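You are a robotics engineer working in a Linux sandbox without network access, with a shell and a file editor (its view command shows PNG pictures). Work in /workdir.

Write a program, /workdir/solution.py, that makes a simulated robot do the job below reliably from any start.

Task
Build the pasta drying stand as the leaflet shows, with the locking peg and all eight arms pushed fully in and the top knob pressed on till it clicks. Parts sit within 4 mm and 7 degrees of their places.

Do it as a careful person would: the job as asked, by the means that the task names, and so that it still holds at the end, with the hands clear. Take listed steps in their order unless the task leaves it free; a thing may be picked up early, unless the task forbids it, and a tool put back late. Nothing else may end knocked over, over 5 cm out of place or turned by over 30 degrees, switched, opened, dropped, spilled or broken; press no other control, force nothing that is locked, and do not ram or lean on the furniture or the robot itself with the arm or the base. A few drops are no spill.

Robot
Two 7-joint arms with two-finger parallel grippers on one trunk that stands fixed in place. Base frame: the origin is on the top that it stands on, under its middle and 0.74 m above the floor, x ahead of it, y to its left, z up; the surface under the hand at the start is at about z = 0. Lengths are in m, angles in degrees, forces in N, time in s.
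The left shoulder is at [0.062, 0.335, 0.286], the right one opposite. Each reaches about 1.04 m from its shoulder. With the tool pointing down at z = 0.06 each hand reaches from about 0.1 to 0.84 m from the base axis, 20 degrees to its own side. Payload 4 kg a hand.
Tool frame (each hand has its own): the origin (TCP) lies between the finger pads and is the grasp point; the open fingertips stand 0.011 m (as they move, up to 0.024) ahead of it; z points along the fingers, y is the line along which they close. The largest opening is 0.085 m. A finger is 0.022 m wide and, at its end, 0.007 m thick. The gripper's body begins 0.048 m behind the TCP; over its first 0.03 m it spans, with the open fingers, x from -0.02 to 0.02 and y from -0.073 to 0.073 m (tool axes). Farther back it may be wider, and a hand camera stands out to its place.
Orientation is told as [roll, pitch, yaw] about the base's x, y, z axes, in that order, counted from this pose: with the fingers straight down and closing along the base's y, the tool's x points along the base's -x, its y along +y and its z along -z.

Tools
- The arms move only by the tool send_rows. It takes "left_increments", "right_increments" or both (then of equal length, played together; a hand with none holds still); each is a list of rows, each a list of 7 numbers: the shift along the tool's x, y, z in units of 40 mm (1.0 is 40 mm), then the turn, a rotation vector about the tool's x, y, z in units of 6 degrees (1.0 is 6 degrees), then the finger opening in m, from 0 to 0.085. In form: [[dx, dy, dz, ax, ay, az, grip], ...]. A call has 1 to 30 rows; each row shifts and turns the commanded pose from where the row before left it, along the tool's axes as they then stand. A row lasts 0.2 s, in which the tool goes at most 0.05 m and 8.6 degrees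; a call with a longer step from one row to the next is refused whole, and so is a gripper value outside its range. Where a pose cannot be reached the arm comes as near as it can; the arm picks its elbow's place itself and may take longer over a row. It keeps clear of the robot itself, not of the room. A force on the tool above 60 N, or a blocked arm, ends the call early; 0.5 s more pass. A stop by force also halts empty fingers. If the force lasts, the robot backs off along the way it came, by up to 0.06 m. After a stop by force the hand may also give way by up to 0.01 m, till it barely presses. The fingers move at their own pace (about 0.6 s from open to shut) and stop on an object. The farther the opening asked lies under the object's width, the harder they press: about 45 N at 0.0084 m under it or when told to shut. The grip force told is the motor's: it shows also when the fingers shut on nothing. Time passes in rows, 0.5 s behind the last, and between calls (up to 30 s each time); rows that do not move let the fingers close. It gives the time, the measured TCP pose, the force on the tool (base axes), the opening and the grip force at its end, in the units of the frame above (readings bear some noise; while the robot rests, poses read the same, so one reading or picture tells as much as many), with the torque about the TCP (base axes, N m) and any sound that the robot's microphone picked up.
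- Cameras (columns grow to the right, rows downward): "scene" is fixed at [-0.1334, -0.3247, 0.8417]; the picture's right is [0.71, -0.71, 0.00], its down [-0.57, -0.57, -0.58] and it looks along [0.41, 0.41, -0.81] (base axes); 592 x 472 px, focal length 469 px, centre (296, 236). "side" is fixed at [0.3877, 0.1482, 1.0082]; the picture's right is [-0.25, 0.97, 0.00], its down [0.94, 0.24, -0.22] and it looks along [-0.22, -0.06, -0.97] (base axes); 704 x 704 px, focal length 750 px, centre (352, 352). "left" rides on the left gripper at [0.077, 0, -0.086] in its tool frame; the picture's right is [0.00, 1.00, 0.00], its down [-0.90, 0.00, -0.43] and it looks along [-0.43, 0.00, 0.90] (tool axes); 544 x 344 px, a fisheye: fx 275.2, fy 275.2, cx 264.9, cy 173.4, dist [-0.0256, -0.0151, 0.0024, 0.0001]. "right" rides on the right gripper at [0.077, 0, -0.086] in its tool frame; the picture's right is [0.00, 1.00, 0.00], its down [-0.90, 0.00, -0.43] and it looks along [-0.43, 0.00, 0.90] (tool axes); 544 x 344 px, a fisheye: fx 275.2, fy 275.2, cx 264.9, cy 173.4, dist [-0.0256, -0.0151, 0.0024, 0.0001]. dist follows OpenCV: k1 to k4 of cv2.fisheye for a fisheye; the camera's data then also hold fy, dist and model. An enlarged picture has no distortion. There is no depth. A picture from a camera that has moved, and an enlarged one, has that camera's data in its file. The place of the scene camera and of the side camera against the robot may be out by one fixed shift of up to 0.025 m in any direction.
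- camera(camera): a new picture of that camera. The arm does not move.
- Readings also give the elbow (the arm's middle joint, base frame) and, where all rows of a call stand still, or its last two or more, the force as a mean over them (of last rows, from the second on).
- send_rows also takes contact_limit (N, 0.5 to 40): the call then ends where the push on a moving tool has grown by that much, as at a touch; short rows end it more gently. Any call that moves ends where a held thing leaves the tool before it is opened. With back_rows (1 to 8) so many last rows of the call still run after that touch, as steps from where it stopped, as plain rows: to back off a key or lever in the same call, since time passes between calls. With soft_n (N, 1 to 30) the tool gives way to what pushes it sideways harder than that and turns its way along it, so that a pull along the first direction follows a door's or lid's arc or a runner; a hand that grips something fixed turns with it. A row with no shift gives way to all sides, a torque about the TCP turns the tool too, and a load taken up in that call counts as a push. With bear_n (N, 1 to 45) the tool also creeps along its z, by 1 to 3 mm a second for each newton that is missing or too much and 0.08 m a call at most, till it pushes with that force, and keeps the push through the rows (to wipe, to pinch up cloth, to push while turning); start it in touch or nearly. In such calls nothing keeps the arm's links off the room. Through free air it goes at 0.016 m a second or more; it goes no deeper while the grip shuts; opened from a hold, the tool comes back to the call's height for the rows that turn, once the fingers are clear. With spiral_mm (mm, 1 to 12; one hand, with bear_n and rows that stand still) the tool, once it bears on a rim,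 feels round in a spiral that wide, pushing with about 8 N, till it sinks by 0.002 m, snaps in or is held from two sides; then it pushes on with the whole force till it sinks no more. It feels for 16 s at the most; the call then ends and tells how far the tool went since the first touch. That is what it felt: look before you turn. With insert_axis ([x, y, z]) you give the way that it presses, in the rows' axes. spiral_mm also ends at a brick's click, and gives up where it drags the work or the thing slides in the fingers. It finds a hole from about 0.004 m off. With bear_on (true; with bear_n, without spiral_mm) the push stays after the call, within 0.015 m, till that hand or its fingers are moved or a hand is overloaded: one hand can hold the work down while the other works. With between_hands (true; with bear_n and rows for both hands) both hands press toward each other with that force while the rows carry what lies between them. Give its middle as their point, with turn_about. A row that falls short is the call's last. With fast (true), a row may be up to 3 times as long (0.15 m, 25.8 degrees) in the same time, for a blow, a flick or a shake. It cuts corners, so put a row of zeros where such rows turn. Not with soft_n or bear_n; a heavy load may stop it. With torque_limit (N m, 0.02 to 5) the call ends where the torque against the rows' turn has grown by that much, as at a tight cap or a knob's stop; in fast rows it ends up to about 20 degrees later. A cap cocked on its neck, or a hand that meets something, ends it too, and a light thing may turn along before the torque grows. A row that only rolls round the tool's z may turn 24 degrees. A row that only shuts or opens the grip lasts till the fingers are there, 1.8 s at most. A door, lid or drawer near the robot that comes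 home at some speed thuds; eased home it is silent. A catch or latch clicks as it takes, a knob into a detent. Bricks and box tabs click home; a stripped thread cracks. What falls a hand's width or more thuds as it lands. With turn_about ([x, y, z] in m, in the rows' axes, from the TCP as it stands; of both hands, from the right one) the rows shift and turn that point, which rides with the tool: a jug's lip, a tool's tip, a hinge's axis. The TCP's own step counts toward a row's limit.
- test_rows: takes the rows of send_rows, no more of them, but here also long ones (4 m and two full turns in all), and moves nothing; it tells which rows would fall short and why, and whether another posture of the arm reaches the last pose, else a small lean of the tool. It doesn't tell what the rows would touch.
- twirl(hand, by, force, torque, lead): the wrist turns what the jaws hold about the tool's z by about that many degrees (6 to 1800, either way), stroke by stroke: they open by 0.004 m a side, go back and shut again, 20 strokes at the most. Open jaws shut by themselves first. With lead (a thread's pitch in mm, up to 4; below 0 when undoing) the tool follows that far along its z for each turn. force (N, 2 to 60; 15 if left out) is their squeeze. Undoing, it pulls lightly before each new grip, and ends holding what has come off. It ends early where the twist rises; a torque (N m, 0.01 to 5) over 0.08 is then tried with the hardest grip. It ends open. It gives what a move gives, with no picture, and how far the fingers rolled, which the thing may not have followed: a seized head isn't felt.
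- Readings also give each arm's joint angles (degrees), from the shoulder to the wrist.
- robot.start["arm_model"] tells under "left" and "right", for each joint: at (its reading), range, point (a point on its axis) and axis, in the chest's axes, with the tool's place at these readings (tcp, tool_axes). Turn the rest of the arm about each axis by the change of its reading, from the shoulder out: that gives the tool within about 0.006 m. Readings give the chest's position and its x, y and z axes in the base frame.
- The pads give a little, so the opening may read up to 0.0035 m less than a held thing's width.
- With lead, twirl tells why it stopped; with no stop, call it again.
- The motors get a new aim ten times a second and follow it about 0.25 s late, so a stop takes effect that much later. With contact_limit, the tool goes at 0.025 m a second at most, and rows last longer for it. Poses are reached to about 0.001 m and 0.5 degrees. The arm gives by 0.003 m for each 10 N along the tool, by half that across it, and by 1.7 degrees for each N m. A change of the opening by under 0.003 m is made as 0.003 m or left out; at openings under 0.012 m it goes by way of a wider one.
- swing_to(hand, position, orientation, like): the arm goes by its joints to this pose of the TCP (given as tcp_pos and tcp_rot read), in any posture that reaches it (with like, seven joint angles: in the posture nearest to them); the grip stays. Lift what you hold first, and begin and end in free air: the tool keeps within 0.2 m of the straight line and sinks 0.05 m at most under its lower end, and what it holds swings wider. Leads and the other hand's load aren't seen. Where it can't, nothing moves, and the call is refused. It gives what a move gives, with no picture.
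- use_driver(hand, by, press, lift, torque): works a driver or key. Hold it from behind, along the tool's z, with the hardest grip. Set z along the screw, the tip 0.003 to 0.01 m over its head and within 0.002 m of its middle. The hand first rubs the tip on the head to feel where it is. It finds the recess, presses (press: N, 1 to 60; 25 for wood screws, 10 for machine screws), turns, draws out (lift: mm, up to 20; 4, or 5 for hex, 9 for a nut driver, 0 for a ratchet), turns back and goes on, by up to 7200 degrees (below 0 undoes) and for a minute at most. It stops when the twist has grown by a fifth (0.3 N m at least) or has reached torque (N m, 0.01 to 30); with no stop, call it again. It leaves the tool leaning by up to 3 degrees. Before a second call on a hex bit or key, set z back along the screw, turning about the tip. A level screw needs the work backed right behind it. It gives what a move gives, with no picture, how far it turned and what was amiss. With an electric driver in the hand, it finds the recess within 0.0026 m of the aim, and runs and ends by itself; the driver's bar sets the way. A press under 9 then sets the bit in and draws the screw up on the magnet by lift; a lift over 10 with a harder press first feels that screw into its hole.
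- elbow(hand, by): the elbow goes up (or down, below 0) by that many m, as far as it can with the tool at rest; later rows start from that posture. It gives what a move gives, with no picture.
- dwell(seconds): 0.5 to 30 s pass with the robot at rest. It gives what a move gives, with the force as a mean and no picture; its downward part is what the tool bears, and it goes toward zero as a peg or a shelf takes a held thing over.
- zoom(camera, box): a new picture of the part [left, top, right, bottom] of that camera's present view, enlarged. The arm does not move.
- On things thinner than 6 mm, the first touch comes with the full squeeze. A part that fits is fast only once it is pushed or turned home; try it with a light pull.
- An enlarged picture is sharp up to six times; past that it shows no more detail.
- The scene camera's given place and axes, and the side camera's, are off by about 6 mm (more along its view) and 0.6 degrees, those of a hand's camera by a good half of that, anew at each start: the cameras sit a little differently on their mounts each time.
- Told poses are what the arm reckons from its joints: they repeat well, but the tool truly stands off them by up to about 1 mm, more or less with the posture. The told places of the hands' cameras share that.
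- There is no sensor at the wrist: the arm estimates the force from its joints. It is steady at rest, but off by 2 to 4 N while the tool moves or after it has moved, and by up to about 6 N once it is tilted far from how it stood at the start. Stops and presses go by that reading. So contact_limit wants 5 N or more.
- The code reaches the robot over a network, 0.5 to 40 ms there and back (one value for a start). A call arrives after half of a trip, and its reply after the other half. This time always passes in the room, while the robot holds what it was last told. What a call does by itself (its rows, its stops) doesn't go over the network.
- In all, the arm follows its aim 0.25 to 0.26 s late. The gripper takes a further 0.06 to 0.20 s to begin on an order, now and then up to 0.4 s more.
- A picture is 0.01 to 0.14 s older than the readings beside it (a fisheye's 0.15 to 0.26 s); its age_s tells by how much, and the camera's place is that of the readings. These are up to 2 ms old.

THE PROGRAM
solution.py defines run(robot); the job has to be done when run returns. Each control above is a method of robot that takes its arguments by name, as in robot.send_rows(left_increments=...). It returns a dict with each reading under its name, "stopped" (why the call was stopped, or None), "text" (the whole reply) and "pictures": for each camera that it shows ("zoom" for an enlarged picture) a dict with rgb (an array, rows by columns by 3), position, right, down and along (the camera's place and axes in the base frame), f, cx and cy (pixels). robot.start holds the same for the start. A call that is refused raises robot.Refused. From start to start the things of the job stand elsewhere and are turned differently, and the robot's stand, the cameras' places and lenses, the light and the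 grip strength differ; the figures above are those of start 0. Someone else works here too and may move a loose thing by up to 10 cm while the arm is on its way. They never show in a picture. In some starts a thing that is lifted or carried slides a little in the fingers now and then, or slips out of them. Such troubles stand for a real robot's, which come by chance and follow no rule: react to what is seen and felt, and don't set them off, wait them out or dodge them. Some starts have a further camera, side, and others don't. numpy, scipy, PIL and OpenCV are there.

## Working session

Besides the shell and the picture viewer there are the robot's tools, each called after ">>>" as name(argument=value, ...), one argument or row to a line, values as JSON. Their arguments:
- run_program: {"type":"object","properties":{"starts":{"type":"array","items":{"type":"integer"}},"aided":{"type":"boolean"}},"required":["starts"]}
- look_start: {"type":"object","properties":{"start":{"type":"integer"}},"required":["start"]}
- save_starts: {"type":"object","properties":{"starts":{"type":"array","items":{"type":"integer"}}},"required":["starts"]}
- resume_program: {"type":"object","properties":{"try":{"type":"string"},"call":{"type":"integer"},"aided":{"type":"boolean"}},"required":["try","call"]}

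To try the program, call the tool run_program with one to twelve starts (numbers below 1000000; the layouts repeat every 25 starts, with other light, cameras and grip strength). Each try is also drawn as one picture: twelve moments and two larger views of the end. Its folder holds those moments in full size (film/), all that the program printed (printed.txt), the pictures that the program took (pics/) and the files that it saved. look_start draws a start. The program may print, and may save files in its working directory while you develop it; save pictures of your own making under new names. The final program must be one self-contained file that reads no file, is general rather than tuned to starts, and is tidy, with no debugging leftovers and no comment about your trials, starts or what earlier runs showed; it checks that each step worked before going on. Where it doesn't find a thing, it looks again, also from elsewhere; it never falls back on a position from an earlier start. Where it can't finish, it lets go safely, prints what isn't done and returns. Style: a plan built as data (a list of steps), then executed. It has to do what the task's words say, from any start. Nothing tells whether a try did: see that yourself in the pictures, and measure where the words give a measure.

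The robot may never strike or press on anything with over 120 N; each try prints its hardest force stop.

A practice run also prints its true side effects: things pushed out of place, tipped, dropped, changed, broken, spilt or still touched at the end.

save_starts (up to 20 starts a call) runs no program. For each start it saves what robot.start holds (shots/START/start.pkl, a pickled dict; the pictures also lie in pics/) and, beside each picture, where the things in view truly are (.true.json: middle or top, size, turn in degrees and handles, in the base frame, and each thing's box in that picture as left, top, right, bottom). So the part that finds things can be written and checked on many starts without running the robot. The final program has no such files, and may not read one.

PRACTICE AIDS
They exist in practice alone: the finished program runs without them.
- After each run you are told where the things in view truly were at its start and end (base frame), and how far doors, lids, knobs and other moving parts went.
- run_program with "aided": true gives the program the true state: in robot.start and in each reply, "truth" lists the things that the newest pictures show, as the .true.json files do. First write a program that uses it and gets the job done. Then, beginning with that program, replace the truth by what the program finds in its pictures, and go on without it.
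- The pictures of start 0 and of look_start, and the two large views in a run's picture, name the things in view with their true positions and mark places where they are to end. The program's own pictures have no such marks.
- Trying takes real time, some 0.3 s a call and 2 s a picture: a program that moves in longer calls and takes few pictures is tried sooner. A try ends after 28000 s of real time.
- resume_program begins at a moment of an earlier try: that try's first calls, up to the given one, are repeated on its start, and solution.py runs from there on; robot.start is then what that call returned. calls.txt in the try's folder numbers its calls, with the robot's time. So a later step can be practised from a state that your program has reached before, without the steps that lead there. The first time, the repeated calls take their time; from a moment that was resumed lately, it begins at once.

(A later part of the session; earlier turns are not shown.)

```bash
cd /workdir && ls && wc -l src/*.py && ls dev && ls tries 2>/dev/null | tail -20
```

```text
dev
pics
runs
shots
solution.py
src
start0
   93 src/a_geom.py
   79 src/b_boxes.py
  122 src/c_shapes.py
  156 src/c_z_parts.py
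   50 src/d_chain.py
  269 src/e_view.py
  115 src/f_arm.py
  227 src/g_cell.py
  202 src/h_scout.py
  142 src/i_plan.py
  384 src/j_build.py
 1839 total
b_shapes_old.py
base.py
col.py
col2.py
collect.py
ed.py
fit0.py
grid.py
hooks.py
lg.sh
lib.py
m.py
mini.py
mini2.py
mk.sh
pic.py
replay.py
res.py
sh.py
show.py
st.py
t_c8.py
t_cal.py
t_plan.py
t_plan2.py
t_r.py
t_search.py
t_why.py
t_why2.py
tr.py
xhead.py
```

```bash
cd /workdir && cat src/a_geom.py src/b_boxes.py src/c_shapes.py src/c_z_parts.py src/d_chain.py
```

```text
"""Builds the pasta drying stand with two arms, guided by the hand cameras."""
import contextlib
import functools
import itertools
from dataclasses import dataclass, field

import cv2
import numpy as np
from scipy.linalg import block_diag
from scipy.spatial.transform import Rotation

MM = 0.001
HANDS = ("left", "right")


class Trouble(Exception):
    """A step did not go as it should."""


class Slip(Exception):
    """The held thing has left the fingers."""


# ---------------------------------------------------------------- poses

def frame(position=(0, 0, 0), rotation=None):
    pose = np.eye(4)
    pose[:3, 3] = position
    if rotation is not None:
        pose[:3, :3] = rotation
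    return pose


def shift(x=0.0, y=0.0, z=0.0):
    return frame((x, y, z))


def turn(axis, degrees):
    i, j = {"x": (1, 2), "y": (2, 0), "z": (0, 1)}[axis]
    cos, sin = np.cos(np.radians(degrees)), np.sin(np.radians(degrees))
    pose = np.eye(4)
    pose[i, i], pose[i, j], pose[j, i], pose[j, j] = cos, -sin, sin, cos
    return pose


def inverse(pose):
    return np.linalg.inv(pose)


def carry(pose, points):
    return np.asarray(points, float) @ pose[:3, :3].T + pose[:3, 3]


def from_twist(twist):
    return frame(twist[:3], cv2.Rodrigues(np.array(twist[3:], float))[0])


def to_twist(pose):
    return np.r_[pose[:3, 3], Rotation.from_matrix(pose[:3, :3]).as_rotvec()]


def apart(a, b):
    """The distance (m) and the angle (degrees) between two poses."""
    twist = to_twist(inverse(a) @ b)
    return np.linalg.norm(twist[:3]), np.degrees(np.linalg.norm(twist[3:]))


def heading(pose):
    return np.degrees(np.arctan2(pose[1, 0], pose[0, 0]))


def wrap(degrees, period=360):
    return (degrees + period / 2) % period - period / 2


def unit(vectors):
    return vectors / np.maximum(np.linalg.norm(vectors, axis=-1, keepdims=True), 1e-12)


def standing(x, y, yaw=0.0, z=0.0):
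    return shift(x, y, z) @ turn("z", yaw)


def levelled(pose):
    return standing(*pose[:2, 3], heading(pose))


DOWN = turn("y", 180)


def pointing_down(position, yaw, pitch=0.0):
    """A tool pose; a positive pitch leans the wrist away from the camera's side."""
    return frame(position) @ turn("z", yaw) @ turn("y", pitch) @ DOWN


# ---------------------------------------------------------------- boxes, for clearance and for sight lines

class Boxes:
    """Oriented boxes, each a pose and three half sizes."""

    def __init__(self, poses=(), halves=()):
        self.poses, self.halves = np.reshape(poses, (-1, 4, 4)), np.reshape(halves, (-1, 3))

    @staticmethod
    def spanning(*spans):
        """Boxes from (x from, x to, y from, y to, z from, z to) in mm."""
        ends = np.reshape(spans, (-1, 3, 2)) * MM
        return Boxes([frame(middle) for middle in ends.mean(2)], np.abs(np.diff(ends)) / 2)

    @staticmethod
    def beam(start, end, radius):
        along = unit(end - start)
        across = unit(np.cross(along, [1e-6, 0, 1]))
        return Boxes(frame((start + end) / 2, np.c_[across, np.cross(along, across), along]),
                     (radius, radius, np.linalg.norm(end - start) / 2 + radius / 2))

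    def __add__(self, other):
        return Boxes(np.r_[self.poses, other.poses], np.r_[self.halves, other.halves])

    def __getitem__(self, index):
        return Boxes(self.poses[index], self.halves[index])

    def at(self, pose):
        return Boxes(pose @ self.poses, self.halves)

    def grown(self, margin):
        return Boxes(self.poses, self.halves + margin)

    def corners(self):
        signs = np.array(list(itertools.product((-1, 1), repeat=3)))
        return (signs * self.halves[:, None]) @ self.poses[:, :3, :3].transpose(0, 2, 1) + self.poses[:, None, :3, 3]

    def gap(self, other, enough=0.06):
        """The least distance to other boxes by separating axes; below zero where they overlap."""
        offsets = other.poses[None, :, :3, 3] - self.poses[:, None, :3, 3]
        rough = np.abs(np.einsum("nmi,mij->nmj", offsets, other.poses[:, :3, :3])) - other.halves
        mine, theirs = np.nonzero(rough.max(2) - np.linalg.norm(self.halves, axis=1)[:, None] < enough)
        if not len(mine):
            return enough
        a, b = self.poses[mine, :3, :3].transpose(0, 2, 1), other.poses[theirs, :3, :3].transpose(0, 2, 1)
        axes = np.concatenate([a, b, unit(np.cross(a[:, :, None], b[:, None]).reshape(-1, 9, 3))], axis=1)
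        spans = np.concatenate([a * self.halves[mine, :, None], b * other.halves[theirs, :, None]], axis=1)
        gaps = np.abs(axes @ offsets[mine, theirs, :, None])[..., 0] - np.abs(axes @ spans.transpose(0, 2, 1)).sum(2)
        return min(enough, np.where(np.abs(axes).sum(2) > 0.5, gaps, -1).max(1).min())

    def crossed(self, points, eye):
        """For each box and point: whether the box lies between the point and the eye."""
        rotations, middles = self.poses[:, :3, :3], self.poses[:, None, :3, 3]
        start = (points - middles) @ rotations
        rate = (eye - middles) @ rotations - start
        rate[np.abs(rate) < 1e-12] = 1e-12
        reach = np.sign(rate) * (self.halves[:, None] - 0.0004)
        enter, leave = ((-reach - start) / rate).max(2), ((reach - start) / rate).min(2)
        return np.maximum(enter, 0) < np.minimum(leave, 1)


WRIST = Boxes.spanning((-37, 37, -37, 37, -260, -100), (-55, -29, -19, 19, -125, -83), (40, 103, -22, 22, -122, -84),
                       (38, 86, -46, 46, -170, -137), (-45, 45, -45, 45, -355, -260))


def fingertip(opening):
    """How far the fingertips stand ahead of the grasp point."""
    return np.interp(opening, (0, 0.03, 0.06, 0.085), (0.0245, 0.0238, 0.019, 0.011))


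@functools.lru_cache(maxsize=None)
def jaws(opening):
    """The fingers and the palm in the tool's frame."""
    half, tip = opening / MM / 2, fingertip(opening) / MM
    finger = np.array([(-11, 11, half, half + 7, tip - 40, tip), (-11, 11, half + 7, half + 14, tip - 42, tip - 6),
                       (-19, 19, half, half + 35, -55, tip - 41)])
    return Boxes.spanning(*finger, *finger * (1, 1, -1, -1, 1, 1), (-19, 19, -74, 74, -100, -55))


# ---------------------------------------------------------------- solids
# Each has a pose on its part, a colour, a box round it, points of its skin with their normals,
# and edges(eye): points on the edges seen from an eye, with the edges' directions.

class Block:
    """A box with rounded edges, standing on the origin of its pose. Sizes in mm."""

    def __init__(self, size, colour, pose=np.eye(4), bevel=0.6):
        half, self.bevel = np.array(size) * MM / 2, bevel * MM
        self.pose, self.colour, self.box = pose @ shift(z=half[2]), colour, Boxes(np.eye(4), half)
        samples, skin, axes = [], [], np.eye(3)
        for axis, a, b in itertools.product(range(3), (-1, 1), (-1, 1)):
            one, two = a * axes[(axis + 1) % 3], b * axes[(axis + 2) % 3]
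            for t in np.linspace(-0.85, 0.85, int(np.clip(half[axis] / 0.002, 5, 20))):
                samples.append(((one + two) * (half - self.bevel) + axes[axis] * t * half, axes[axis], one, two))
            for t in np.linspace(-0.7, 0.7, 2 + int(half[axis] / 0.025)):
                skin += [((normal + axes[axis] * t) * half + other * np.maximum(half - 0.003, 0), normal)
                         for normal, other in ((one, two), (two, one)) if np.abs(normal) @ half > 0.002]
        self.samples, self.skin = np.swapaxes(samples, 0, 1), np.swapaxes(skin, 0, 1)

    def edges(self, eye):
        points, along, first, second = self.samples
        sight = unit(eye - points)
        one, two = (first * sight).sum(1) > 0.02, (second * sight).sum(1) > 0.02
        outward = unit(np.cross(along, sight))
        outward *= np.sign((outward * (first + second)).sum(1))[:, None]
        outward[one & two] = unit(first + second)[one & two]
        return (points + self.bevel * outward)[one | two], along[one | two]


class Turned:
    """A convex solid of revolution about the z of its pose, from (radius, height) pairs in mm."""

    def __init__(self, profile, colour, pose=np.eye(4)):
        self.pose, self.colour, self.profile = pose, colour, np.array(profile, float) * MM
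        radius, low, high = self.profile[:, 0].max(), self.profile[0, 1], self.profile[-1, 1]
        self.box = Boxes(shift(z=(low + high) / 2), (radius, radius, (high - low) / 2))
        step = np.diff(self.profile, axis=0)
        self.slopes = np.r_[[[0, -1]], unit(np.c_[step[:, 1], -step[:, 0]]), [[0, 1]]]
        angles = np.linspace(0, 2 * np.pi, 24, endpoint=False)
        self.spokes = np.c_[np.cos(angles), np.sin(angles), 0 * angles]
        skin = [((0, 0, low), (0, 0, -1)), ((0, 0, high), (0, 0, 1))] * 2
        for height in np.linspace(low + 0.004, high - 0.004, 2 + int((high - low) / 0.03)):
            skin += [(spoke * np.interp(height, *self.profile.T[::-1]) + (0, 0, height), spoke)
                     for spoke in self.spokes[::3]]
        self.skin = np.swapaxes(skin, 0, 1)

    def edges(self, eye):
        points, along = [], []
        for k, (radius, height) in enumerate(self.profile):
            ring = self.spokes * radius + [0, 0, height]
            below, above = (((self.spokes * slope[0] + [0, 0, slope[1]]) * (eye - ring)).sum(1) > 0
                            for slope in self.slopes[k:k + 2])
            seen = below | above if k in (0, len(self.profile) - 1) else below ^ above
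            points.append(ring[seen])
            along.append(np.cross([0, 0, 1], self.spokes[seen]))
        for slope, low, high in zip(self.slopes[1:-1], self.profile, self.profile[1:]):
            cos = (low[0] - slope[1] * (eye[2] - low[1]) / slope[0]) / max(np.hypot(*eye[:2]), 1e-6)
            if high[1] - low[1] < 0.0025 or abs(cos) >= 1:
                continue
            count = int(np.clip((high[1] - low[1]) / 0.003, 3, 30))
            radius, height = np.linspace(low, high, count + 2)[1:-1].T
            for angle in np.arctan2(eye[1], eye[0]) + np.arccos(cos) * np.array([-1, 1]):
                spoke = np.array([np.cos(angle), np.sin(angle), 0])
                points.append(np.outer(radius, spoke) + np.outer(height, [0, 0, 1]))
                along.append(np.tile(spoke * -slope[1] + [0, 0, slope[0]], (count, 1)))
        return np.concatenate(points), np.concatenate(along)


class Mouth:
    """The rim of a round or square hole that opens toward the z of its pose. Width in mm."""

    colour, box, skin = None, Boxes(), np.empty((2, 0, 3))

    def __init__(self, width, pose, square=False):
        self.pose = pose
        angles = np.repeat(np.arange(4) * np.pi / 2, 5) if square else np.arange(24) * np.pi / 12
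        spokes = np.c_[np.cos(angles), np.sin(angles), 0 * angles]
        self.along = np.cross([0, 0, 1], spokes)
        aside = np.tile(np.linspace(-0.75, 0.75, 5), 4)[:, None] if square else 0
        self.points = (spokes + aside * self.along) * width * MM / 2

    def edges(self, eye):
        seen = unit(eye - self.points)[:, 2] > 0.25
        return self.points[seen], self.along[seen]


class Shape:
    """Solids that belong together, each with its pose in the shape's frame."""

    def __init__(self, *solids, members=()):
        self.solids = [(solid, solid.pose) for solid in solids]
        self.solids += [(solid, pose @ inner) for shape, pose in members for solid, inner in shape.solids]
        self.boxes = sum((solid.box.at(pose) for solid, pose in self.solids), Boxes())
        self.owners = np.array([k for k, (solid, _) in enumerate(self.solids) if solid.colour is not None])
        corners = self.boxes.corners().reshape(-1, 3)
        self.middle = (corners.min(0) + corners.max(0)) / 2
        self.radius = np.linalg.norm(corners - self.middle, axis=1).max()

    def edges(self, eye):
        """Points and directions of the edges that the shape does not hide from the eye itself."""
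        found = []
        for k, (solid, pose) in enumerate(self.solids):
            points, along = solid.edges(carry(inverse(pose), eye))
            found.append((carry(pose, points), along @ pose[:3, :3].T, np.full(len(points), k)))
        points, along, owners = map(np.concatenate, zip(*found))
        seen = ~(self.boxes.crossed(points, eye) & (self.owners[:, None] != owners)).any(0)
        return points[seen], along[seen]

    def flanks(self, rest):
        """For the shape at rest: points just inside and just outside its flanks, and their colours."""
        inside, outside, colours = [], [], []
        for solid, pose in self.solids:
            points, normals = carry(rest @ pose, solid.skin[0]), solid.skin[1] @ (rest @ pose)[:3, :3].T
            upright, normals = np.abs(normals[:, 2]) < 0.92, unit(normals * (1, 1, 0))
            reach = max(0.004, 0.04 * self.radius) if solid.colour == WHITE else 0.004
            inside += list((points - 0.7 * reach * normals)[upright])
            outside += list((points + 1.1 * reach * normals)[upright])
            colours += [solid.colour] * upright.sum()
        return np.array(inside), np.array(outside), np.array(colours)


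# ---------------------------------------------------------------- the parts
# A part's z runs up from the end that goes in first; x is square to its faces.

GREEN, WHITE, BEECH, WALNUT, RED, BLUE = range(6)


def up(height):
    return shift(z=height * MM)


def sideways(yaw, distance, height):
    """A frame whose z points outward, level, at a distance from the axis (mm)."""
    return turn("z", yaw) @ shift(distance * MM, 0, height * MM) @ turn("y", 90)


def lying(height, middle, roll=0, slope=0):
    """A part on its side, its axis at a height (mm) and its point at `middle` (mm) over the origin."""
    return up(height) @ turn("y", 90 - slope) @ up(-middle) @ turn("z", roll)


def turns(count):
    return [turn("z", 360 * k / count) for k in range(count)]


@dataclass
class Grip:
    """The pads close round the point at `height` on the axis, with the grasp point `back` behind it.

    The part is `width` thick there and the fingers open by `spare` more (all mm). A lean of 0 comes
    from the part's top, one of 90 from its side; the first lean is the best.
    """

    height: float
    back: float
    width: float
    spare: float
    leans: tuple
    yaws: tuple = (0,)

    @property
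    def opening(self):
        return (self.width + self.spare) * MM

    def holds(self):
        """Each way to take this grip, as the part's pose in the tool's frame, with what speaks against it."""
        return [(inverse(turn("z", yaw) @ up(self.height) @ turn("y", lean) @ DOWN @ up(-self.back)),
                 abs(lean - self.leans[0]) / 60) for lean in self.leans for yaw in self.yaws]


@dataclass(eq=False)
class Kind:
    """A sort of thing: its shape, its ways to rest on the table, its grips and the turns that leave it alike.

    The `shove` puts the shut fingers against its outer end.
    """

    name: str
    shape: Shape
    rests: list = field(default_factory=lambda: [np.eye(4)])
    grips: tuple = ()
    alike: list = field(default_factory=lambda: turns(1))
    shove: Grip = None

    @property
    def round(self):
        return len(self.alike) > 8


CUP = shift(-0.052, -0.040)
UPRIGHT = (0, -15, 15, -30, 30, -45, 45)
ASLANT = (45, -45, 60, -60, 75, 90, 135)
ACROSS = (90, 80, 100, 70, 110, 60, 120, 50)

BASE = Kind("marble base", Shape(
    Block((150, 150, 21), WHITE, up(3), bevel=3), Block((18, 18, 44), WHITE, up(24), bevel=0.8),
    Turned([(9.3, 24), (9.3, 47), (8.3, 48)], BEECH, CUP), Mouth(10.8, CUP @ up(48)), Mouth(8.6, sideways(0, 9, 53))))
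WAND = Kind(
    "noodle wand", Shape(Turned([(5, 0), (5, 79)], WALNUT), Turned([(7.2, 79), (7.2, 109), (5.6, 112)], BLUE)),
    [lying(5.9, 56, slope=1.6), up(6)],
    (Grip(96, 10, 14.4, 18, UPRIGHT), Grip(90, 22, 14.4, 14, ASLANT)), turns(24))
TALL_POST = Kind(
    "tall post", Shape(Block((38, 38, 125), BEECH), Block((16, 16, 48), BEECH, up(125)),
                       *(Mouth(9.4, sideways(yaw, 19, 29)) for yaw in (0, 180))),
    [np.eye(4), lying(19, 80), lying(19, 80, roll=90)],
    (Grip(149, 6, 16, 20, UPRIGHT, (0, 90)), Grip(85, 14, 38, 20, ASLANT, (0, 90))), turns(2))
SHORT_POST = Kind(
    "short post", Shape(Block((34, 34, 46), BEECH), Block((16, 16, 27), BEECH, up(46) @ turn("z", 45)),
                        Turned([(5, 73), (5, 84.8), (3.8, 86)], BEECH)),
    [np.eye(4), lying(17, 35)],
    (Grip(34, 12, 34, 18, UPRIGHT), Grip(28, 15, 34, 18, ASLANT)), turns(4))
HUB = Kind(
    "hub", Shape(Block((58, 58, 28), WALNUT), Mouth(17, up(28), square=True), Mouth(17, DOWN, square=True),
                 *(Mouth(11, sideways(yaw, 29, 14)) for yaw in (0, 90, 180, 270))),
    [np.eye(4), lying(29, 14)],
    (Grip(18, 10, 58, 20, UPRIGHT), Grip(16, 10, 58, 10, UPRIGHT + ASLANT)),
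    turns(4) + [pose @ up(28) @ DOWN for pose in turns(4)])
KNOB = Kind(
    "top knob", Shape(Turned([(14.2, 0), (14.2, 20), (6, 28)], RED)),
    [np.eye(4), lying(14.2, 12), up(28) @ DOWN],
    (Grip(13, 14, 28.4, 18, (0,)), Grip(13, 18, 28.4, 12, UPRIGHT + ASLANT)), turns(24),
    Grip(28, 24.5, 0, 0, (0,)))
ARM = Kind(
    "drying arm", Shape(Turned([(3.5, 0), (5, 1.6), (5, 129)], BEECH),
                        Turned([(5, 129), (7.2, 132.6), (7.2, 138), (4.3, 141)], RED)),
    [lying(6.1, 70.5, slope=0.9), lying(20.5, 70.5)],
    tuple(Grip(67, back, 10, 9, ACROSS) for back in (18, 20, 22)), turns(24), Grip(152, 12, 0, 0, (90, -90)))
PEG = Kind(
    "locking peg", Shape(Turned([(2.7, 0), (4, 1.5), (4, 25)], WALNUT), Turned([(4.8, 25), (4.8, 92)], WALNUT),
                         Turned([(4.8, 92), (8.3, 97), (8.3, 102), (6, 104)], WALNUT)),
    [lying(6.2, 52, slope=2.4), lying(20.5, 52)],
    tuple(Grip(56, back, 9.6, 9, ACROSS) for back in (16, 20, 22)), turns(24), Grip(115, 12, 0, 0, (90, -90)))
WAND_BLOCK = Kind("wand's block", Shape(Block((48, 48, 30), WALNUT)))
RACK = Kind("rack", Shape(
    Block((86, 290, 6), WALNUT), *(Block((8, 290, 10), WALNUT, shift(x, 0, 0.006)) for x in (-0.025, 0.025))))
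LEAFLET = Kind("leaflet", Shape(Block((3, 420, 297), WHITE, shift(-0.063) @ turn("y", 25))))

# What stands on the table besides the base, in the order in which it is sought. Things that
# stand together at first form a group, each with its pose in it.
GROUPS = [
    [(LEAFLET, np.eye(4))],
    [(RACK, np.eye(4)), (PEG, shift(y=-0.128) @ turn("z", 180) @ lying(20.5, 52)),
     *((ARM, shift(y=0.032 * k - 0.096) @ turn("z", 180) @ lying(20.5, 70.5)) for k in range(8))],
    [(WAND_BLOCK, np.eye(4)), (WAND, up(6))],
    *([(kind, np.eye(4))] for kind in (TALL_POST, KNOB, SHORT_POST, HUB, HUB))]


# ---------------------------------------------------------------- the plan

@dataclass(eq=False)
class Step:
    """Fits a part of a kind at `seat` on the part of an earlier step, by pushing it `depth` mm along its axis."""

    name: str
    kind: Kind
    host: str
    seat: np.ndarray
    depth: float
    clicks: bool = False

    @property
    def level(self):
        return abs(self.seat[2, 2]) < 0.5


STEPS = {step.name: step for step in [
    Step("wand", WAND, "base", CUP @ up(24), 24),
    Step("tall post", TALL_POST, "base", up(24), 44),
    Step("locking peg", PEG, "tall post", sideways(0, -4.7, 29), 23.7),
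    Step("lower hub", HUB, "tall post", up(125), 48),
    *(Step(f"lower arm {k + 1}", ARM, "lower hub", sideways(90 * k, 10.6, 14), 18.4) for k in range(4)),
    Step("short post", SHORT_POST, "tall post", up(153), 20),
    Step("upper hub", HUB, "short post", up(46) @ turn("z", 45), 27),
    *(Step(f"upper arm {k + 1}", ARM, "upper hub", sideways(90 * k, 10.6, 14), 18.4) for k in range(4)),
    Step("top knob", KNOB, "short post", up(74), 12, clicks=True)]}


# ---------------------------------------------------------------- arm kinematics

class Chain:
    """One arm's joints. Postures are in degrees; solved ones have the elbow on top."""

    def __init__(self, model, chest):
        self.at = np.array(model["at"])
        self.range = np.array(model["range"])
        self.points = carry(chest, model["point"])
        self.axes = unit(np.array(model["axis"]) @ chest[:3, :3].T)
        self.tool = chest @ frame(model["tcp"], np.array(model["tool_axes"]).T)

    def forward(self, posture):
        """The tool's pose, and a point and the axis of each joint."""
        rotation, offset = np.eye(3), np.zeros(3)
        points, axes = np.empty((7, 3)), np.empty((7, 3))
        for k, angle in enumerate(np.radians(posture - self.at)):
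            points[k], axes[k] = rotation @ self.points[k] + offset, rotation @ self.axes[k]
            rotation = rotation @ cv2.Rodrigues(self.axes[k] * angle)[0]
            offset = points[k] - rotation @ self.points[k]
        return frame(offset, rotation) @ self.tool, points, axes

    def solve(self, pose):
        """The posture for a tool pose, or None where the arm cannot stretch so far."""
        wrist = carry(pose, (0, 0, -0.31)) - self.points[1]
        if not 0.15 < np.linalg.norm(wrist) < 0.725:
            return None
        azimuth = np.degrees(np.arctan2(wrist[1], wrist[0]))
        posture = np.array([azimuth * self.axes[0, 2], 30, 0, 90, 0, 60, 0.0])
        tool, _, axes = self.forward(posture)
        posture[6] = np.degrees(np.arctan2(np.cross(tool[:3, 1], pose[:3, 1]) @ axes[6], tool[:3, 1] @ pose[:3, 1]))
        free = [0, 1, 3, 4, 5, 6]
        for _ in range(25):
            tool, points, axes = self.forward(posture)
            error = np.r_[pose[:3, 3] - tool[:3, 3], 0.3 * cv2.Rodrigues(pose[:3, :3] @ tool[:3, :3].T)[0].ravel()]
            if np.abs(error).max() < 1e-4:
                return wrap(posture)
            jacobian = np.c_[np.cross(axes, tool[:3, 3] - points), 0.3 * axes][free]
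            step = np.degrees(np.linalg.solve(jacobian @ jacobian.T + 1e-5 * np.eye(6), jacobian @ error))
            posture[free] += step * min(1, 30 / np.abs(step).max())
        return None

    def margin(self, posture):
        """Degrees left to the nearest joint limit, or to a straight elbow or wrist."""
        if posture is None:
            return -90.0
        room = np.minimum(posture - self.range[:, 0], self.range[:, 1] - posture)
        return min(room[:6].min(), posture[3] - 20, posture[5] - 10)
```

```bash
cd /workdir && cat src/e_view.py src/f_arm.py
```

```text
# ---------------------------------------------------------------- pictures

TONES = np.array([(1, 0, 1 / 3), (-1, -1, 1 / 3), (0, 1, 1 / 3)], np.float32)

# A colour, the middle of its tones (see View.tones) in one kind of light, and their deviations.
SWATCHES = (
    (GREEN, -0.21, -0.39, 4.3, 0.05, 0.08, 0.45), (GREEN, -0.20, -0.31, 4.8, 0.05, 0.08, 0.25),
    (GREEN, -0.11, -0.20, 5.2, 0.06, 0.07, 0.18),
    (WHITE, 0.04, -0.22, 4.7, 0.07, 0.11, 0.42), (WHITE, 0.03, -0.08, 5.4, 0.05, 0.08, 0.20),
    (BEECH, 0.33, -0.75, 3.9, 0.11, 0.12, 0.35), (BEECH, 0.29, -0.57, 4.6, 0.08, 0.10, 0.31),
    (BEECH, 0.16, -0.38, 5.2, 0.07, 0.09, 0.20),
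    (WALNUT, 0.55, -0.30, 3.1, 0.20, 0.16, 0.25), (WALNUT, 0.62, -0.52, 4.0, 0.11, 0.14, 0.46),
    (WALNUT, 0.35, -0.27, 4.8, 0.12, 0.11, 0.32),
    (RED, 1.07, -0.38, 4.3, 0.19, 0.12, 0.47), (RED, 1.46, -0.56, 4.0, 0.15, 0.11, 0.30),
    (BLUE, -0.60, 0.30, 3.9, 0.14, 0.12, 0.44), (BLUE, -0.26, 0.16, 4.6, 0.08, 0.14, 0.51))


class View:
    """A picture with its camera's pose, and the boxes of the robot that stand in the way."""

    def __init__(self, picture, pose, cover):
        self.rgb, self.pose, self.cover = picture["rgb"], pose, cover
        self.focal = np.array([picture["f"], picture.get("fy") or picture["f"]])
        self.centre = np.array([picture["cx"], picture["cy"]])
        self.size = np.array(self.rgb.shape[1::-1])
        self.fisheye = picture["dist"] if picture.get("model") == "fisheye" else None

    @property
    def eye(self):
        return self.pose[:3, 3]

    def project(self, points, pose=None):
        pose = self.pose if pose is None else pose
        local = (points - pose[:3, 3]) @ pose[:3, :3]
        if self.fisheye is None:
            return local[..., :2] / np.maximum(local[..., 2:], 1e-4) * self.focal + self.centre
        aside = np.hypot(local[..., :1], local[..., 1:2]) + 1e-9
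        angle = np.arctan2(aside, local[..., 2:])
        bent = angle * np.polyval([*self.fisheye[::-1], 1], np.minimum(angle, 1.4) ** 2)
        return local[..., :2] * bent / aside * self.focal + self.centre

    def within(self, pixels, border=2):
        return ((pixels > border) & (pixels < self.size - border)).all(-1)

    def sees(self, points, cover=Boxes()):
        return self.within(self.project(points), 5) & ~(self.cover + cover).crossed(points, self.eye).any(0)

    def smooth(self):
        return cv2.GaussianBlur(self.rgb.astype(np.float32), (0, 0), 0.8) + 12

    def tones(self):
        """Per pixel, on a log scale: red over green, blue over green, and brightness."""
        return np.log(self.smooth) @ TONES

    def colours(self):
        """Per pixel, how likely each colour is, and a last layer that is zero where the robot is in the way."""
        odds = np.zeros((*self.tones.shape[:2], BLUE + 1), np.float32)
        for colour, *blob in SWATCHES:
            distance = (((self.tones - blob[:3]) / blob[3:]) ** 2).sum(2)
            odds[..., colour] += (1 + distance / 8) ** -5.5 / np.prod(blob[3:])
        free = np.ones(odds.shape[:2], np.float32)
        for corners in self.cover.corners():
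            points = ((corners[:, None] + corners) / 2).reshape(-1, 3)
            points = points[unit(points - self.eye) @ self.pose[:3, 2] > 0.25]
            if len(points) > 2:
                cv2.fillConvexPoly(free, cv2.convexHull(self.project(points).astype(np.int32)), 0)
        return np.dstack([odds / (odds.sum(2, keepdims=True) + 0.01), np.ones_like(free)]) * free[..., None]

    def tones_at(self, points):
        columns, rows = np.clip(self.project(points), 0, self.size - 1).astype(int).T
        return self.tones[rows, columns]

    def edges_across(self, pixels, normals, reach):
        """The strongest edges along each normal: how far off they lie (pixels) and how sure they are."""
        steps = np.arange(-reach - 2, reach + 3)
        profiles = 0
        for aside in (-3, -1, 1, 3):
            spots = pixels[:, None] + normals[:, None] * steps[:, None] + aside * normals[:, None, ::-1] * (1, -1)
            profiles += cv2.remap(self.smooth, (spots - 0.5).astype(np.float32), None, cv2.INTER_LINEAR,
                                  borderMode=cv2.BORDER_REPLICATE) / 4
        slopes, contrasts = (np.linalg.norm((values[:, 2:] - values[:, :-2]) @ TONES * (1, 1, 0.6), axis=2) / 2
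                             for values in (profiles, np.log(profiles)))
        before, here, after, contrast = slopes[:, :-2], slopes[:, 1:-1], slopes[:, 2:], contrasts[:, 1:-1]
        places = steps[2:-2] + (after - before) / (2 * np.maximum(2 * here - before - after, 1e-9))
        sureness = np.where((here >= before) & (here > after), contrast ** 2 / (contrast ** 2 + 0.035 ** 2), 0)
        best = np.argsort(-sureness, axis=1)[:, :4 + reach // 10]
        return np.take_along_axis(np.clip(places, -999, 999), best, 1), np.take_along_axis(sureness, best, 1)


# ---------------------------------------------------------------- finding a shape by its colours

class Survey:
    """Several views laid over each other on level planes above the table."""

    CELL, BORDER = 0.0025, 0.26

    def __init__(self, views, low, high):
        self.views, self.low, self.layers = views, np.array(low), {}
        xs, ys = (np.arange(a - self.BORDER, b + self.BORDER, self.CELL) for a, b in zip(low, high))
        self.grid = np.dstack(np.meshgrid(xs, ys, indexing="ij"))
        self.size = np.array(self.grid.shape[:2]) - 2 * round(self.BORDER / self.CELL)

    def layer(self, height):
        key = round(height / 0.003)
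        if key not in self.layers:
            points = np.dstack([self.grid, np.full(self.grid.shape[:2], key * 0.003)])
            total = 0
            for view in self.views:
                spots = (view.project(points) - 0.5).astype(np.float32)
                total += np.array([cv2.remap(plane, spots, None, cv2.INTER_LINEAR) for plane in cv2.split(view.colours)])
            self.layers[key] = total[:-1] / (total[-1] + 0.4)
        return self.layers[key]

    def scores(self, shape, rest):
        """For each cell: the best colour contrast across the shape's flanks, and the yaw that gives it."""
        inside, outside, colours = shape.flanks(rest)
        best, yaws = np.zeros(self.size, np.float32), np.zeros(self.size)
        reach = np.linalg.norm(inside[:, :2], axis=1).max()
        for yaw in np.arange(0, 360, np.clip(np.degrees(0.004 / reach), 2.5, 15)):
            total = np.zeros(self.size, np.float32)
            for points, add in ((inside, np.add), (outside, np.subtract)):
                cells = np.round((carry(turn("z", yaw), points)[:, :2] + self.BORDER) / self.CELL).astype(int)
                for (i, j), height, colour in zip(cells, points[:, 2], colours):
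                    add(total, self.layer(height)[colour, i:i + self.size[0], j:j + self.size[1]], out=total)
            yaws[total > best] = yaw
            best = np.maximum(best, total)
        return best / len(inside), yaws

    def likeness(self, shape, pose, cover):
        """From 0 to 1: how well each of the shape's colours fills its outline in the views, and ends there."""
        inside, outside, colours = shape.flanks(pose)
        boxes, fills, spills = shape.boxes.at(pose), [], []
        for view in self.views:
            clear = view.sees(outside, cover) & ~boxes.crossed(2 * outside - view.eye, view.eye).any(0)
            others = np.array([shape.solids[k][0].colour for k in shape.owners])[:, None] != colours
            shown = view.sees(inside, cover) & ~(boxes.crossed(inside, view.eye) & others).any(0)
            for points, use, values in ((inside, shown, fills), (outside, clear, spills)):
                columns, rows = view.project(points[use]).astype(int).T
                values += zip(colours[use], view.colours[rows, columns, colours[use]])
        if not fills or not spills:
            return 0.0
        seen, shares = np.array(fills).T
        fill = [shares[seen == colour].sum() / ((seen == colour).sum() + 0.3 * (colours == colour).sum())
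                for colour in set(colours)]
        return np.prod(fill) ** (1 / len(fill)) * (1 - np.array(spills)[:, 1].mean()) ** 2

    def candidates(self, shape, rests, taken):
        """The likeliest poses, with their likeness, that do not overlap the boxes taken by other things."""
        found = []
        for rest in rests:
            scores, yaws = self.scores(shape, rest)
            peaks = np.argwhere((scores > 0.05) & (scores == cv2.dilate(scores, np.ones((7, 7)))))
            poses = (standing(*self.low + self.CELL * peak, yaws[tuple(peak)]) @ rest
                     for peak in peaks[np.argsort(-scores[tuple(peaks.T)])])
            free = (pose for pose in poses if shape.boxes.at(pose).gap(taken) > -0.005)
            found += [(self.likeness(shape, pose, taken), pose) for pose in itertools.islice(free, 25)]
        return sorted(found, key=lambda entry: -entry[0])


# ---------------------------------------------------------------- measuring a pose by edges

def adjoint(pose):
    """Turns a twist in the pose's frame into the same motion in the outer frame."""
    rotation = pose[:3, :3]
    return np.block([[rotation, np.cross(pose[:3, 3], rotation.T).T], [np.zeros((3, 3)), rotation]])


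def spread(millimetres, degrees, pose=np.eye(4), about=None):
    """A covariance of the pose's twist, from deviations along and round the axes of the frame `about`."""
    factor = np.diag(np.r_[np.ones(3) * millimetres * MM, np.radians(np.ones(3) * degrees)])
    if about is not None:
        factor = adjoint(inverse(pose) @ about) @ factor
    return factor @ factor.T


@dataclass
class Match:
    """A twist from the guessed pose, its covariance, the share of edges that agree, and how many were in view."""

    twist: np.ndarray
    covariance: np.ndarray
    support: float
    count: int


def match(view, shape, pose, prior, cover=Boxes()):
    """Fits the shape's edges to the picture, from many starts drawn round the guessed pose."""
    stiffness = np.linalg.inv(prior)
    twists = np.random.default_rng(0).normal(size=(60, 6)) @ np.linalg.cholesky(prior).T
    twist = twists[0] = np.zeros(6)
    for first in (True, False, False):
        now = pose @ from_twist(twist)
        points, along = shape.edges(carry(inverse(now), view.eye))
        seen = view.sees(carry(now, points), cover)
        if seen.sum() < 8:
            return Match(np.zeros(6), prior, 0.0, 0)
        points, along = points[seen], along[seen]
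        pixels = view.project(carry(now, points))
        rates = np.stack([view.project(carry(now, points + step)) - pixels for step in np.eye(3) * 1e-5], 1) / 1e-5
        normals = unit(np.einsum("ni,nij->nj", along, rates))[:, ::-1] * (1, -1)
        pulls = np.einsum("nij,nj->ni", rates, normals)
        jacobian = np.c_[pulls, np.cross(points, pulls)]
        fine = np.hypot(0.8, 0.15 * MM * np.linalg.norm(pulls, axis=1))
        coarse = np.sqrt(np.einsum("ni,ij,nj->n", jacobian, prior, jacobian)) if first else 3 * fine
        places, sureness = view.edges_across(pixels, normals, int(min(3 * coarse.max() + 4, 150)))
        places += (jacobian @ twist)[:, None]
        for share in np.geomspace(0.4, 0.02, 16):
            width = np.maximum(fine, share * coarse)
            misses = places - (twists @ jacobian.T)[..., None]
            weights = sureness * np.exp(-0.5 * (misses / width[:, None]) ** 2)
            agreement = weights.sum(2)
            targets = (weights * places).sum(2) / (agreement + 1e-9)
            trust = agreement / (agreement + 0.1) / width ** 2 * 0.25
            information = (jacobian.T * trust[:, None]) @ jacobian + stiffness
            twists = np.linalg.solve(information, ((trust * targets) @ jacobian)[..., None])[..., 0]
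        merit = 0.25 * np.log(agreement + 0.1).sum(1) - 0.5 * np.einsum("si,ij,sj->s", twists, stiffness, twists)
        best = merit.argmax()
        twist, twists = twists[best], twists[best][None]
    return Match(twist, np.linalg.inv(information[best]), np.minimum(agreement[best], 1).mean(), len(points))


def jitter(view, pose):
    """What the arm's own small errors add to a measured pose."""
    return spread(0.3, 0.06, pose, view.pose)


def measure(views, shape, pose, prior, cover=Boxes()):
    """The pose after all the views, its covariance, and the share of edges that agreed."""
    supports, counts = [], []
    for view in views:
        wider = prior + jitter(view, pose)
        found = match(view, shape, pose, wider, cover)
        gain = prior @ np.linalg.inv(wider)
        pose, prior = pose @ from_twist(gain @ found.twist), prior - gain @ (wider - found.covariance) @ gain.T
        supports.append(found.support)
        counts.append(found.count)
    return pose, prior, np.dot(supports, counts) / (sum(counts) + 5)


def hand_eye(shots, shape, pose, mount):
    """A camera's mount and the pose of a shape on the table, from views of it with the tool's pose at each.

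    Also gives the number of views that agree with the result.
    """
    for millimetres, degrees in ((6, 1.2), (4, 0.8), (1.5, 0.3)):
        prior, sightings = spread(millimetres, degrees), []
        for view, tool in shots:
            view.pose = tool @ mount
            found = match(view, shape, pose, prior)
            if found.support > 0.4:
                doubt = np.linalg.inv(np.linalg.inv(found.covariance) - 0.999 * np.linalg.inv(prior))
                sightings.append((np.c_[np.eye(6), -adjoint(inverse(pose) @ view.pose)],
                                  doubt @ np.linalg.solve(found.covariance, found.twist),
                                  np.linalg.inv(doubt + jitter(view, pose))))
        stiffness = np.linalg.inv(block_diag(spread((10, 10, 0.1), (0.03, 0.03, 3)), spread(5, 0.6)))
        change, weights = np.zeros(12), np.ones(len(sightings))
        for _ in range(10 * bool(sightings)):
            terms = [(weight * effect.T @ trust @ effect, weight * effect.T @ trust @ twist)
                     for weight, (effect, twist, trust) in zip(weights, sightings)]
            change = np.linalg.solve(sum(term[0] for term in terms) + stiffness, sum(term[1] for term in terms))
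            weights = np.array([1 / (1 + (twist - effect @ change) @ trust @ (twist - effect @ change) / 12)
                                for effect, twist, trust in sightings])
        pose, mount = levelled(pose @ from_twist(change[:6])), mount @ from_twist(change[6:])
    return mount, pose, (weights > 0.3).sum()


# ---------------------------------------------------------------- one arm

WIDE, HIGH = 0.085, 0.36
PARKED = {"left": pointing_down((0.25, 0.52, HIGH), -90), "right": pointing_down((0.28, -0.45, HIGH), 90)}


def straight(start, goal, step=0.03, degrees=7.0):
    """Evenly spaced poses from after the start up to the goal."""
    twist = to_twist(inverse(start) @ goal)
    distance, angle = apart(start, goal)
    count = max(1, int(np.ceil(max(distance / step, angle / degrees))))
    return [start @ from_twist(twist * k / count) for k in range(1, count + 1)]


def rows_along(start, poses, opening):
    twists = [to_twist(inverse(a) @ b) for a, b in zip([start] + poses, poses)]
    return [[*(twist[:3] / 0.04).tolist(), *(np.degrees(twist[3:]) / 6).tolist(), opening] for twist in twists]


class Arm:
    """Moves one hand and takes pictures with its camera."""

    def __init__(self, robot, name, readings):
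        self.robot, self.name, self.readings = robot, name, readings
        chest = frame(robot.start["chest position"], np.array(robot.start["chest axes"]).T)
        self.chain = Chain(robot.start["arm_model"][name], chest)
        self.opening = WIDE
        picture = robot.start["pictures"][name]
        axes = Rotation.from_matrix(np.c_[picture["right"], picture["down"], picture["along"]]).as_matrix()
        self.mount = inverse(self.pose) @ frame(picture["position"], axes)
        self.lens = View(picture, self.mount, Boxes())
        x, y, _ = self.chain.points[0] / MM
        self.column = Boxes.spanning((x - 48, x + 48, y - 50, y + 50, 0, 335))

    def read(self, what):
        return self.readings[f"{self.name}_{what}"]

    @property
    def pose(self):
        angles = Rotation.from_euler("xyz", self.read("tcp_rot"), degrees=True)
        return frame(self.read("tcp_pos"), angles.as_matrix()) @ DOWN

    @property
    def posture(self):
        return np.array(self.read("joint angles"), float)

    def links(self, posture):
        """The upper arm and the forearm."""
        _, points, _ = self.chain.forward(posture)
        return Boxes.beam(points[1], points[3], 0.05) + Boxes.beam(points[3], points[5], 0.045)

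    @property
    def twisted(self):
        """Whether the elbow has wandered far from its place on top."""
        return abs(self.posture[2]) > 40

    @property
    def parked(self):
        return apart(self.pose, PARKED[self.name])[0] < 0.02

    def outline(self, pose=None):
        """The whole arm, as it stands or at a pose."""
        posture = self.posture if pose is None else self.chain.solve(pose)
        return (jaws(WIDE) + WRIST).at(self.pose if pose is None else pose) + self.links(posture) + self.column

    def reaches(self, pose):
        return self.chain.margin(self.chain.solve(pose)) >= 3

    def room(self, pose, hand, obstacles):
        """The clearance at a pose, with more asked for the arm than for the hand; -1 if it is out of reach."""
        posture = self.chain.solve(pose)
        if self.chain.margin(posture) < 3:
            return -1.0
        hand, wrist, links = hand.at(pose), WRIST.at(pose), self.links(posture)
        return min(hand.gap(obstacles), (wrist + links).gap(obstacles) - 0.006,
                   (hand + wrist).gap(self.column + links[:1]) - 0.012)

    def strain(self, pose):
        """What speaks against a pose for the joints' sake."""
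        posture = self.chain.solve(pose)
        return max(0, 22 - self.chain.margin(posture)) / 8 + max(0, abs(posture[6]) - 160) / 25

    def follow(self, poses, **options):
        """Goes through the poses; tells why the robot stopped, if it did."""
        rows = rows_along(self.pose, poses, self.opening)
        for first in range(0, len(rows), 30):
            reply = self.robot.send_rows(**{f"{self.name}_increments": rows[first:first + 30]}, **options)
            self.readings.update(reply)
            if reply["stopped"]:
                return reply["stopped"]
        return None

    def swing(self, goal):
        """Goes to a pose high above the table by the joints, and so gets the elbow back on top."""
        if not self.reaches(goal):
            return
        angles = Rotation.from_matrix((goal @ DOWN)[:3, :3]).as_euler("xyz", degrees=True)
        with contextlib.suppress(self.robot.Refused):
            self.readings.update(self.robot.swing_to(
                hand=self.name, position=goal[:3, 3].tolist(), orientation=angles.tolist(),
                like=np.clip(self.chain.solve(goal), -170, 170).tolist()))

    def sweep(self, start, goal, step):
        """Poses along which the joints turn evenly, so that the wrist never winds up."""
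        first, last = self.chain.solve(start), self.chain.solve(goal)
        if first is None or last is None:
            return None
        first[6] = self.posture[6] + wrap(first[6] - self.posture[6])
        change = np.abs(last - first)
        count = int(max(change.max() / 7, (change[0] + change[6]) / 7, apart(start, goal)[0] / step)) + 1
        between = [self.chain.forward(first + (last - first) * k / count)[0] for k in range(1, count)]
        stops = [start, *between, goal]
        return [pose for a, b in zip(stops, stops[1:]) for pose in straight(a, b, 1.3 * step, 8)]
```

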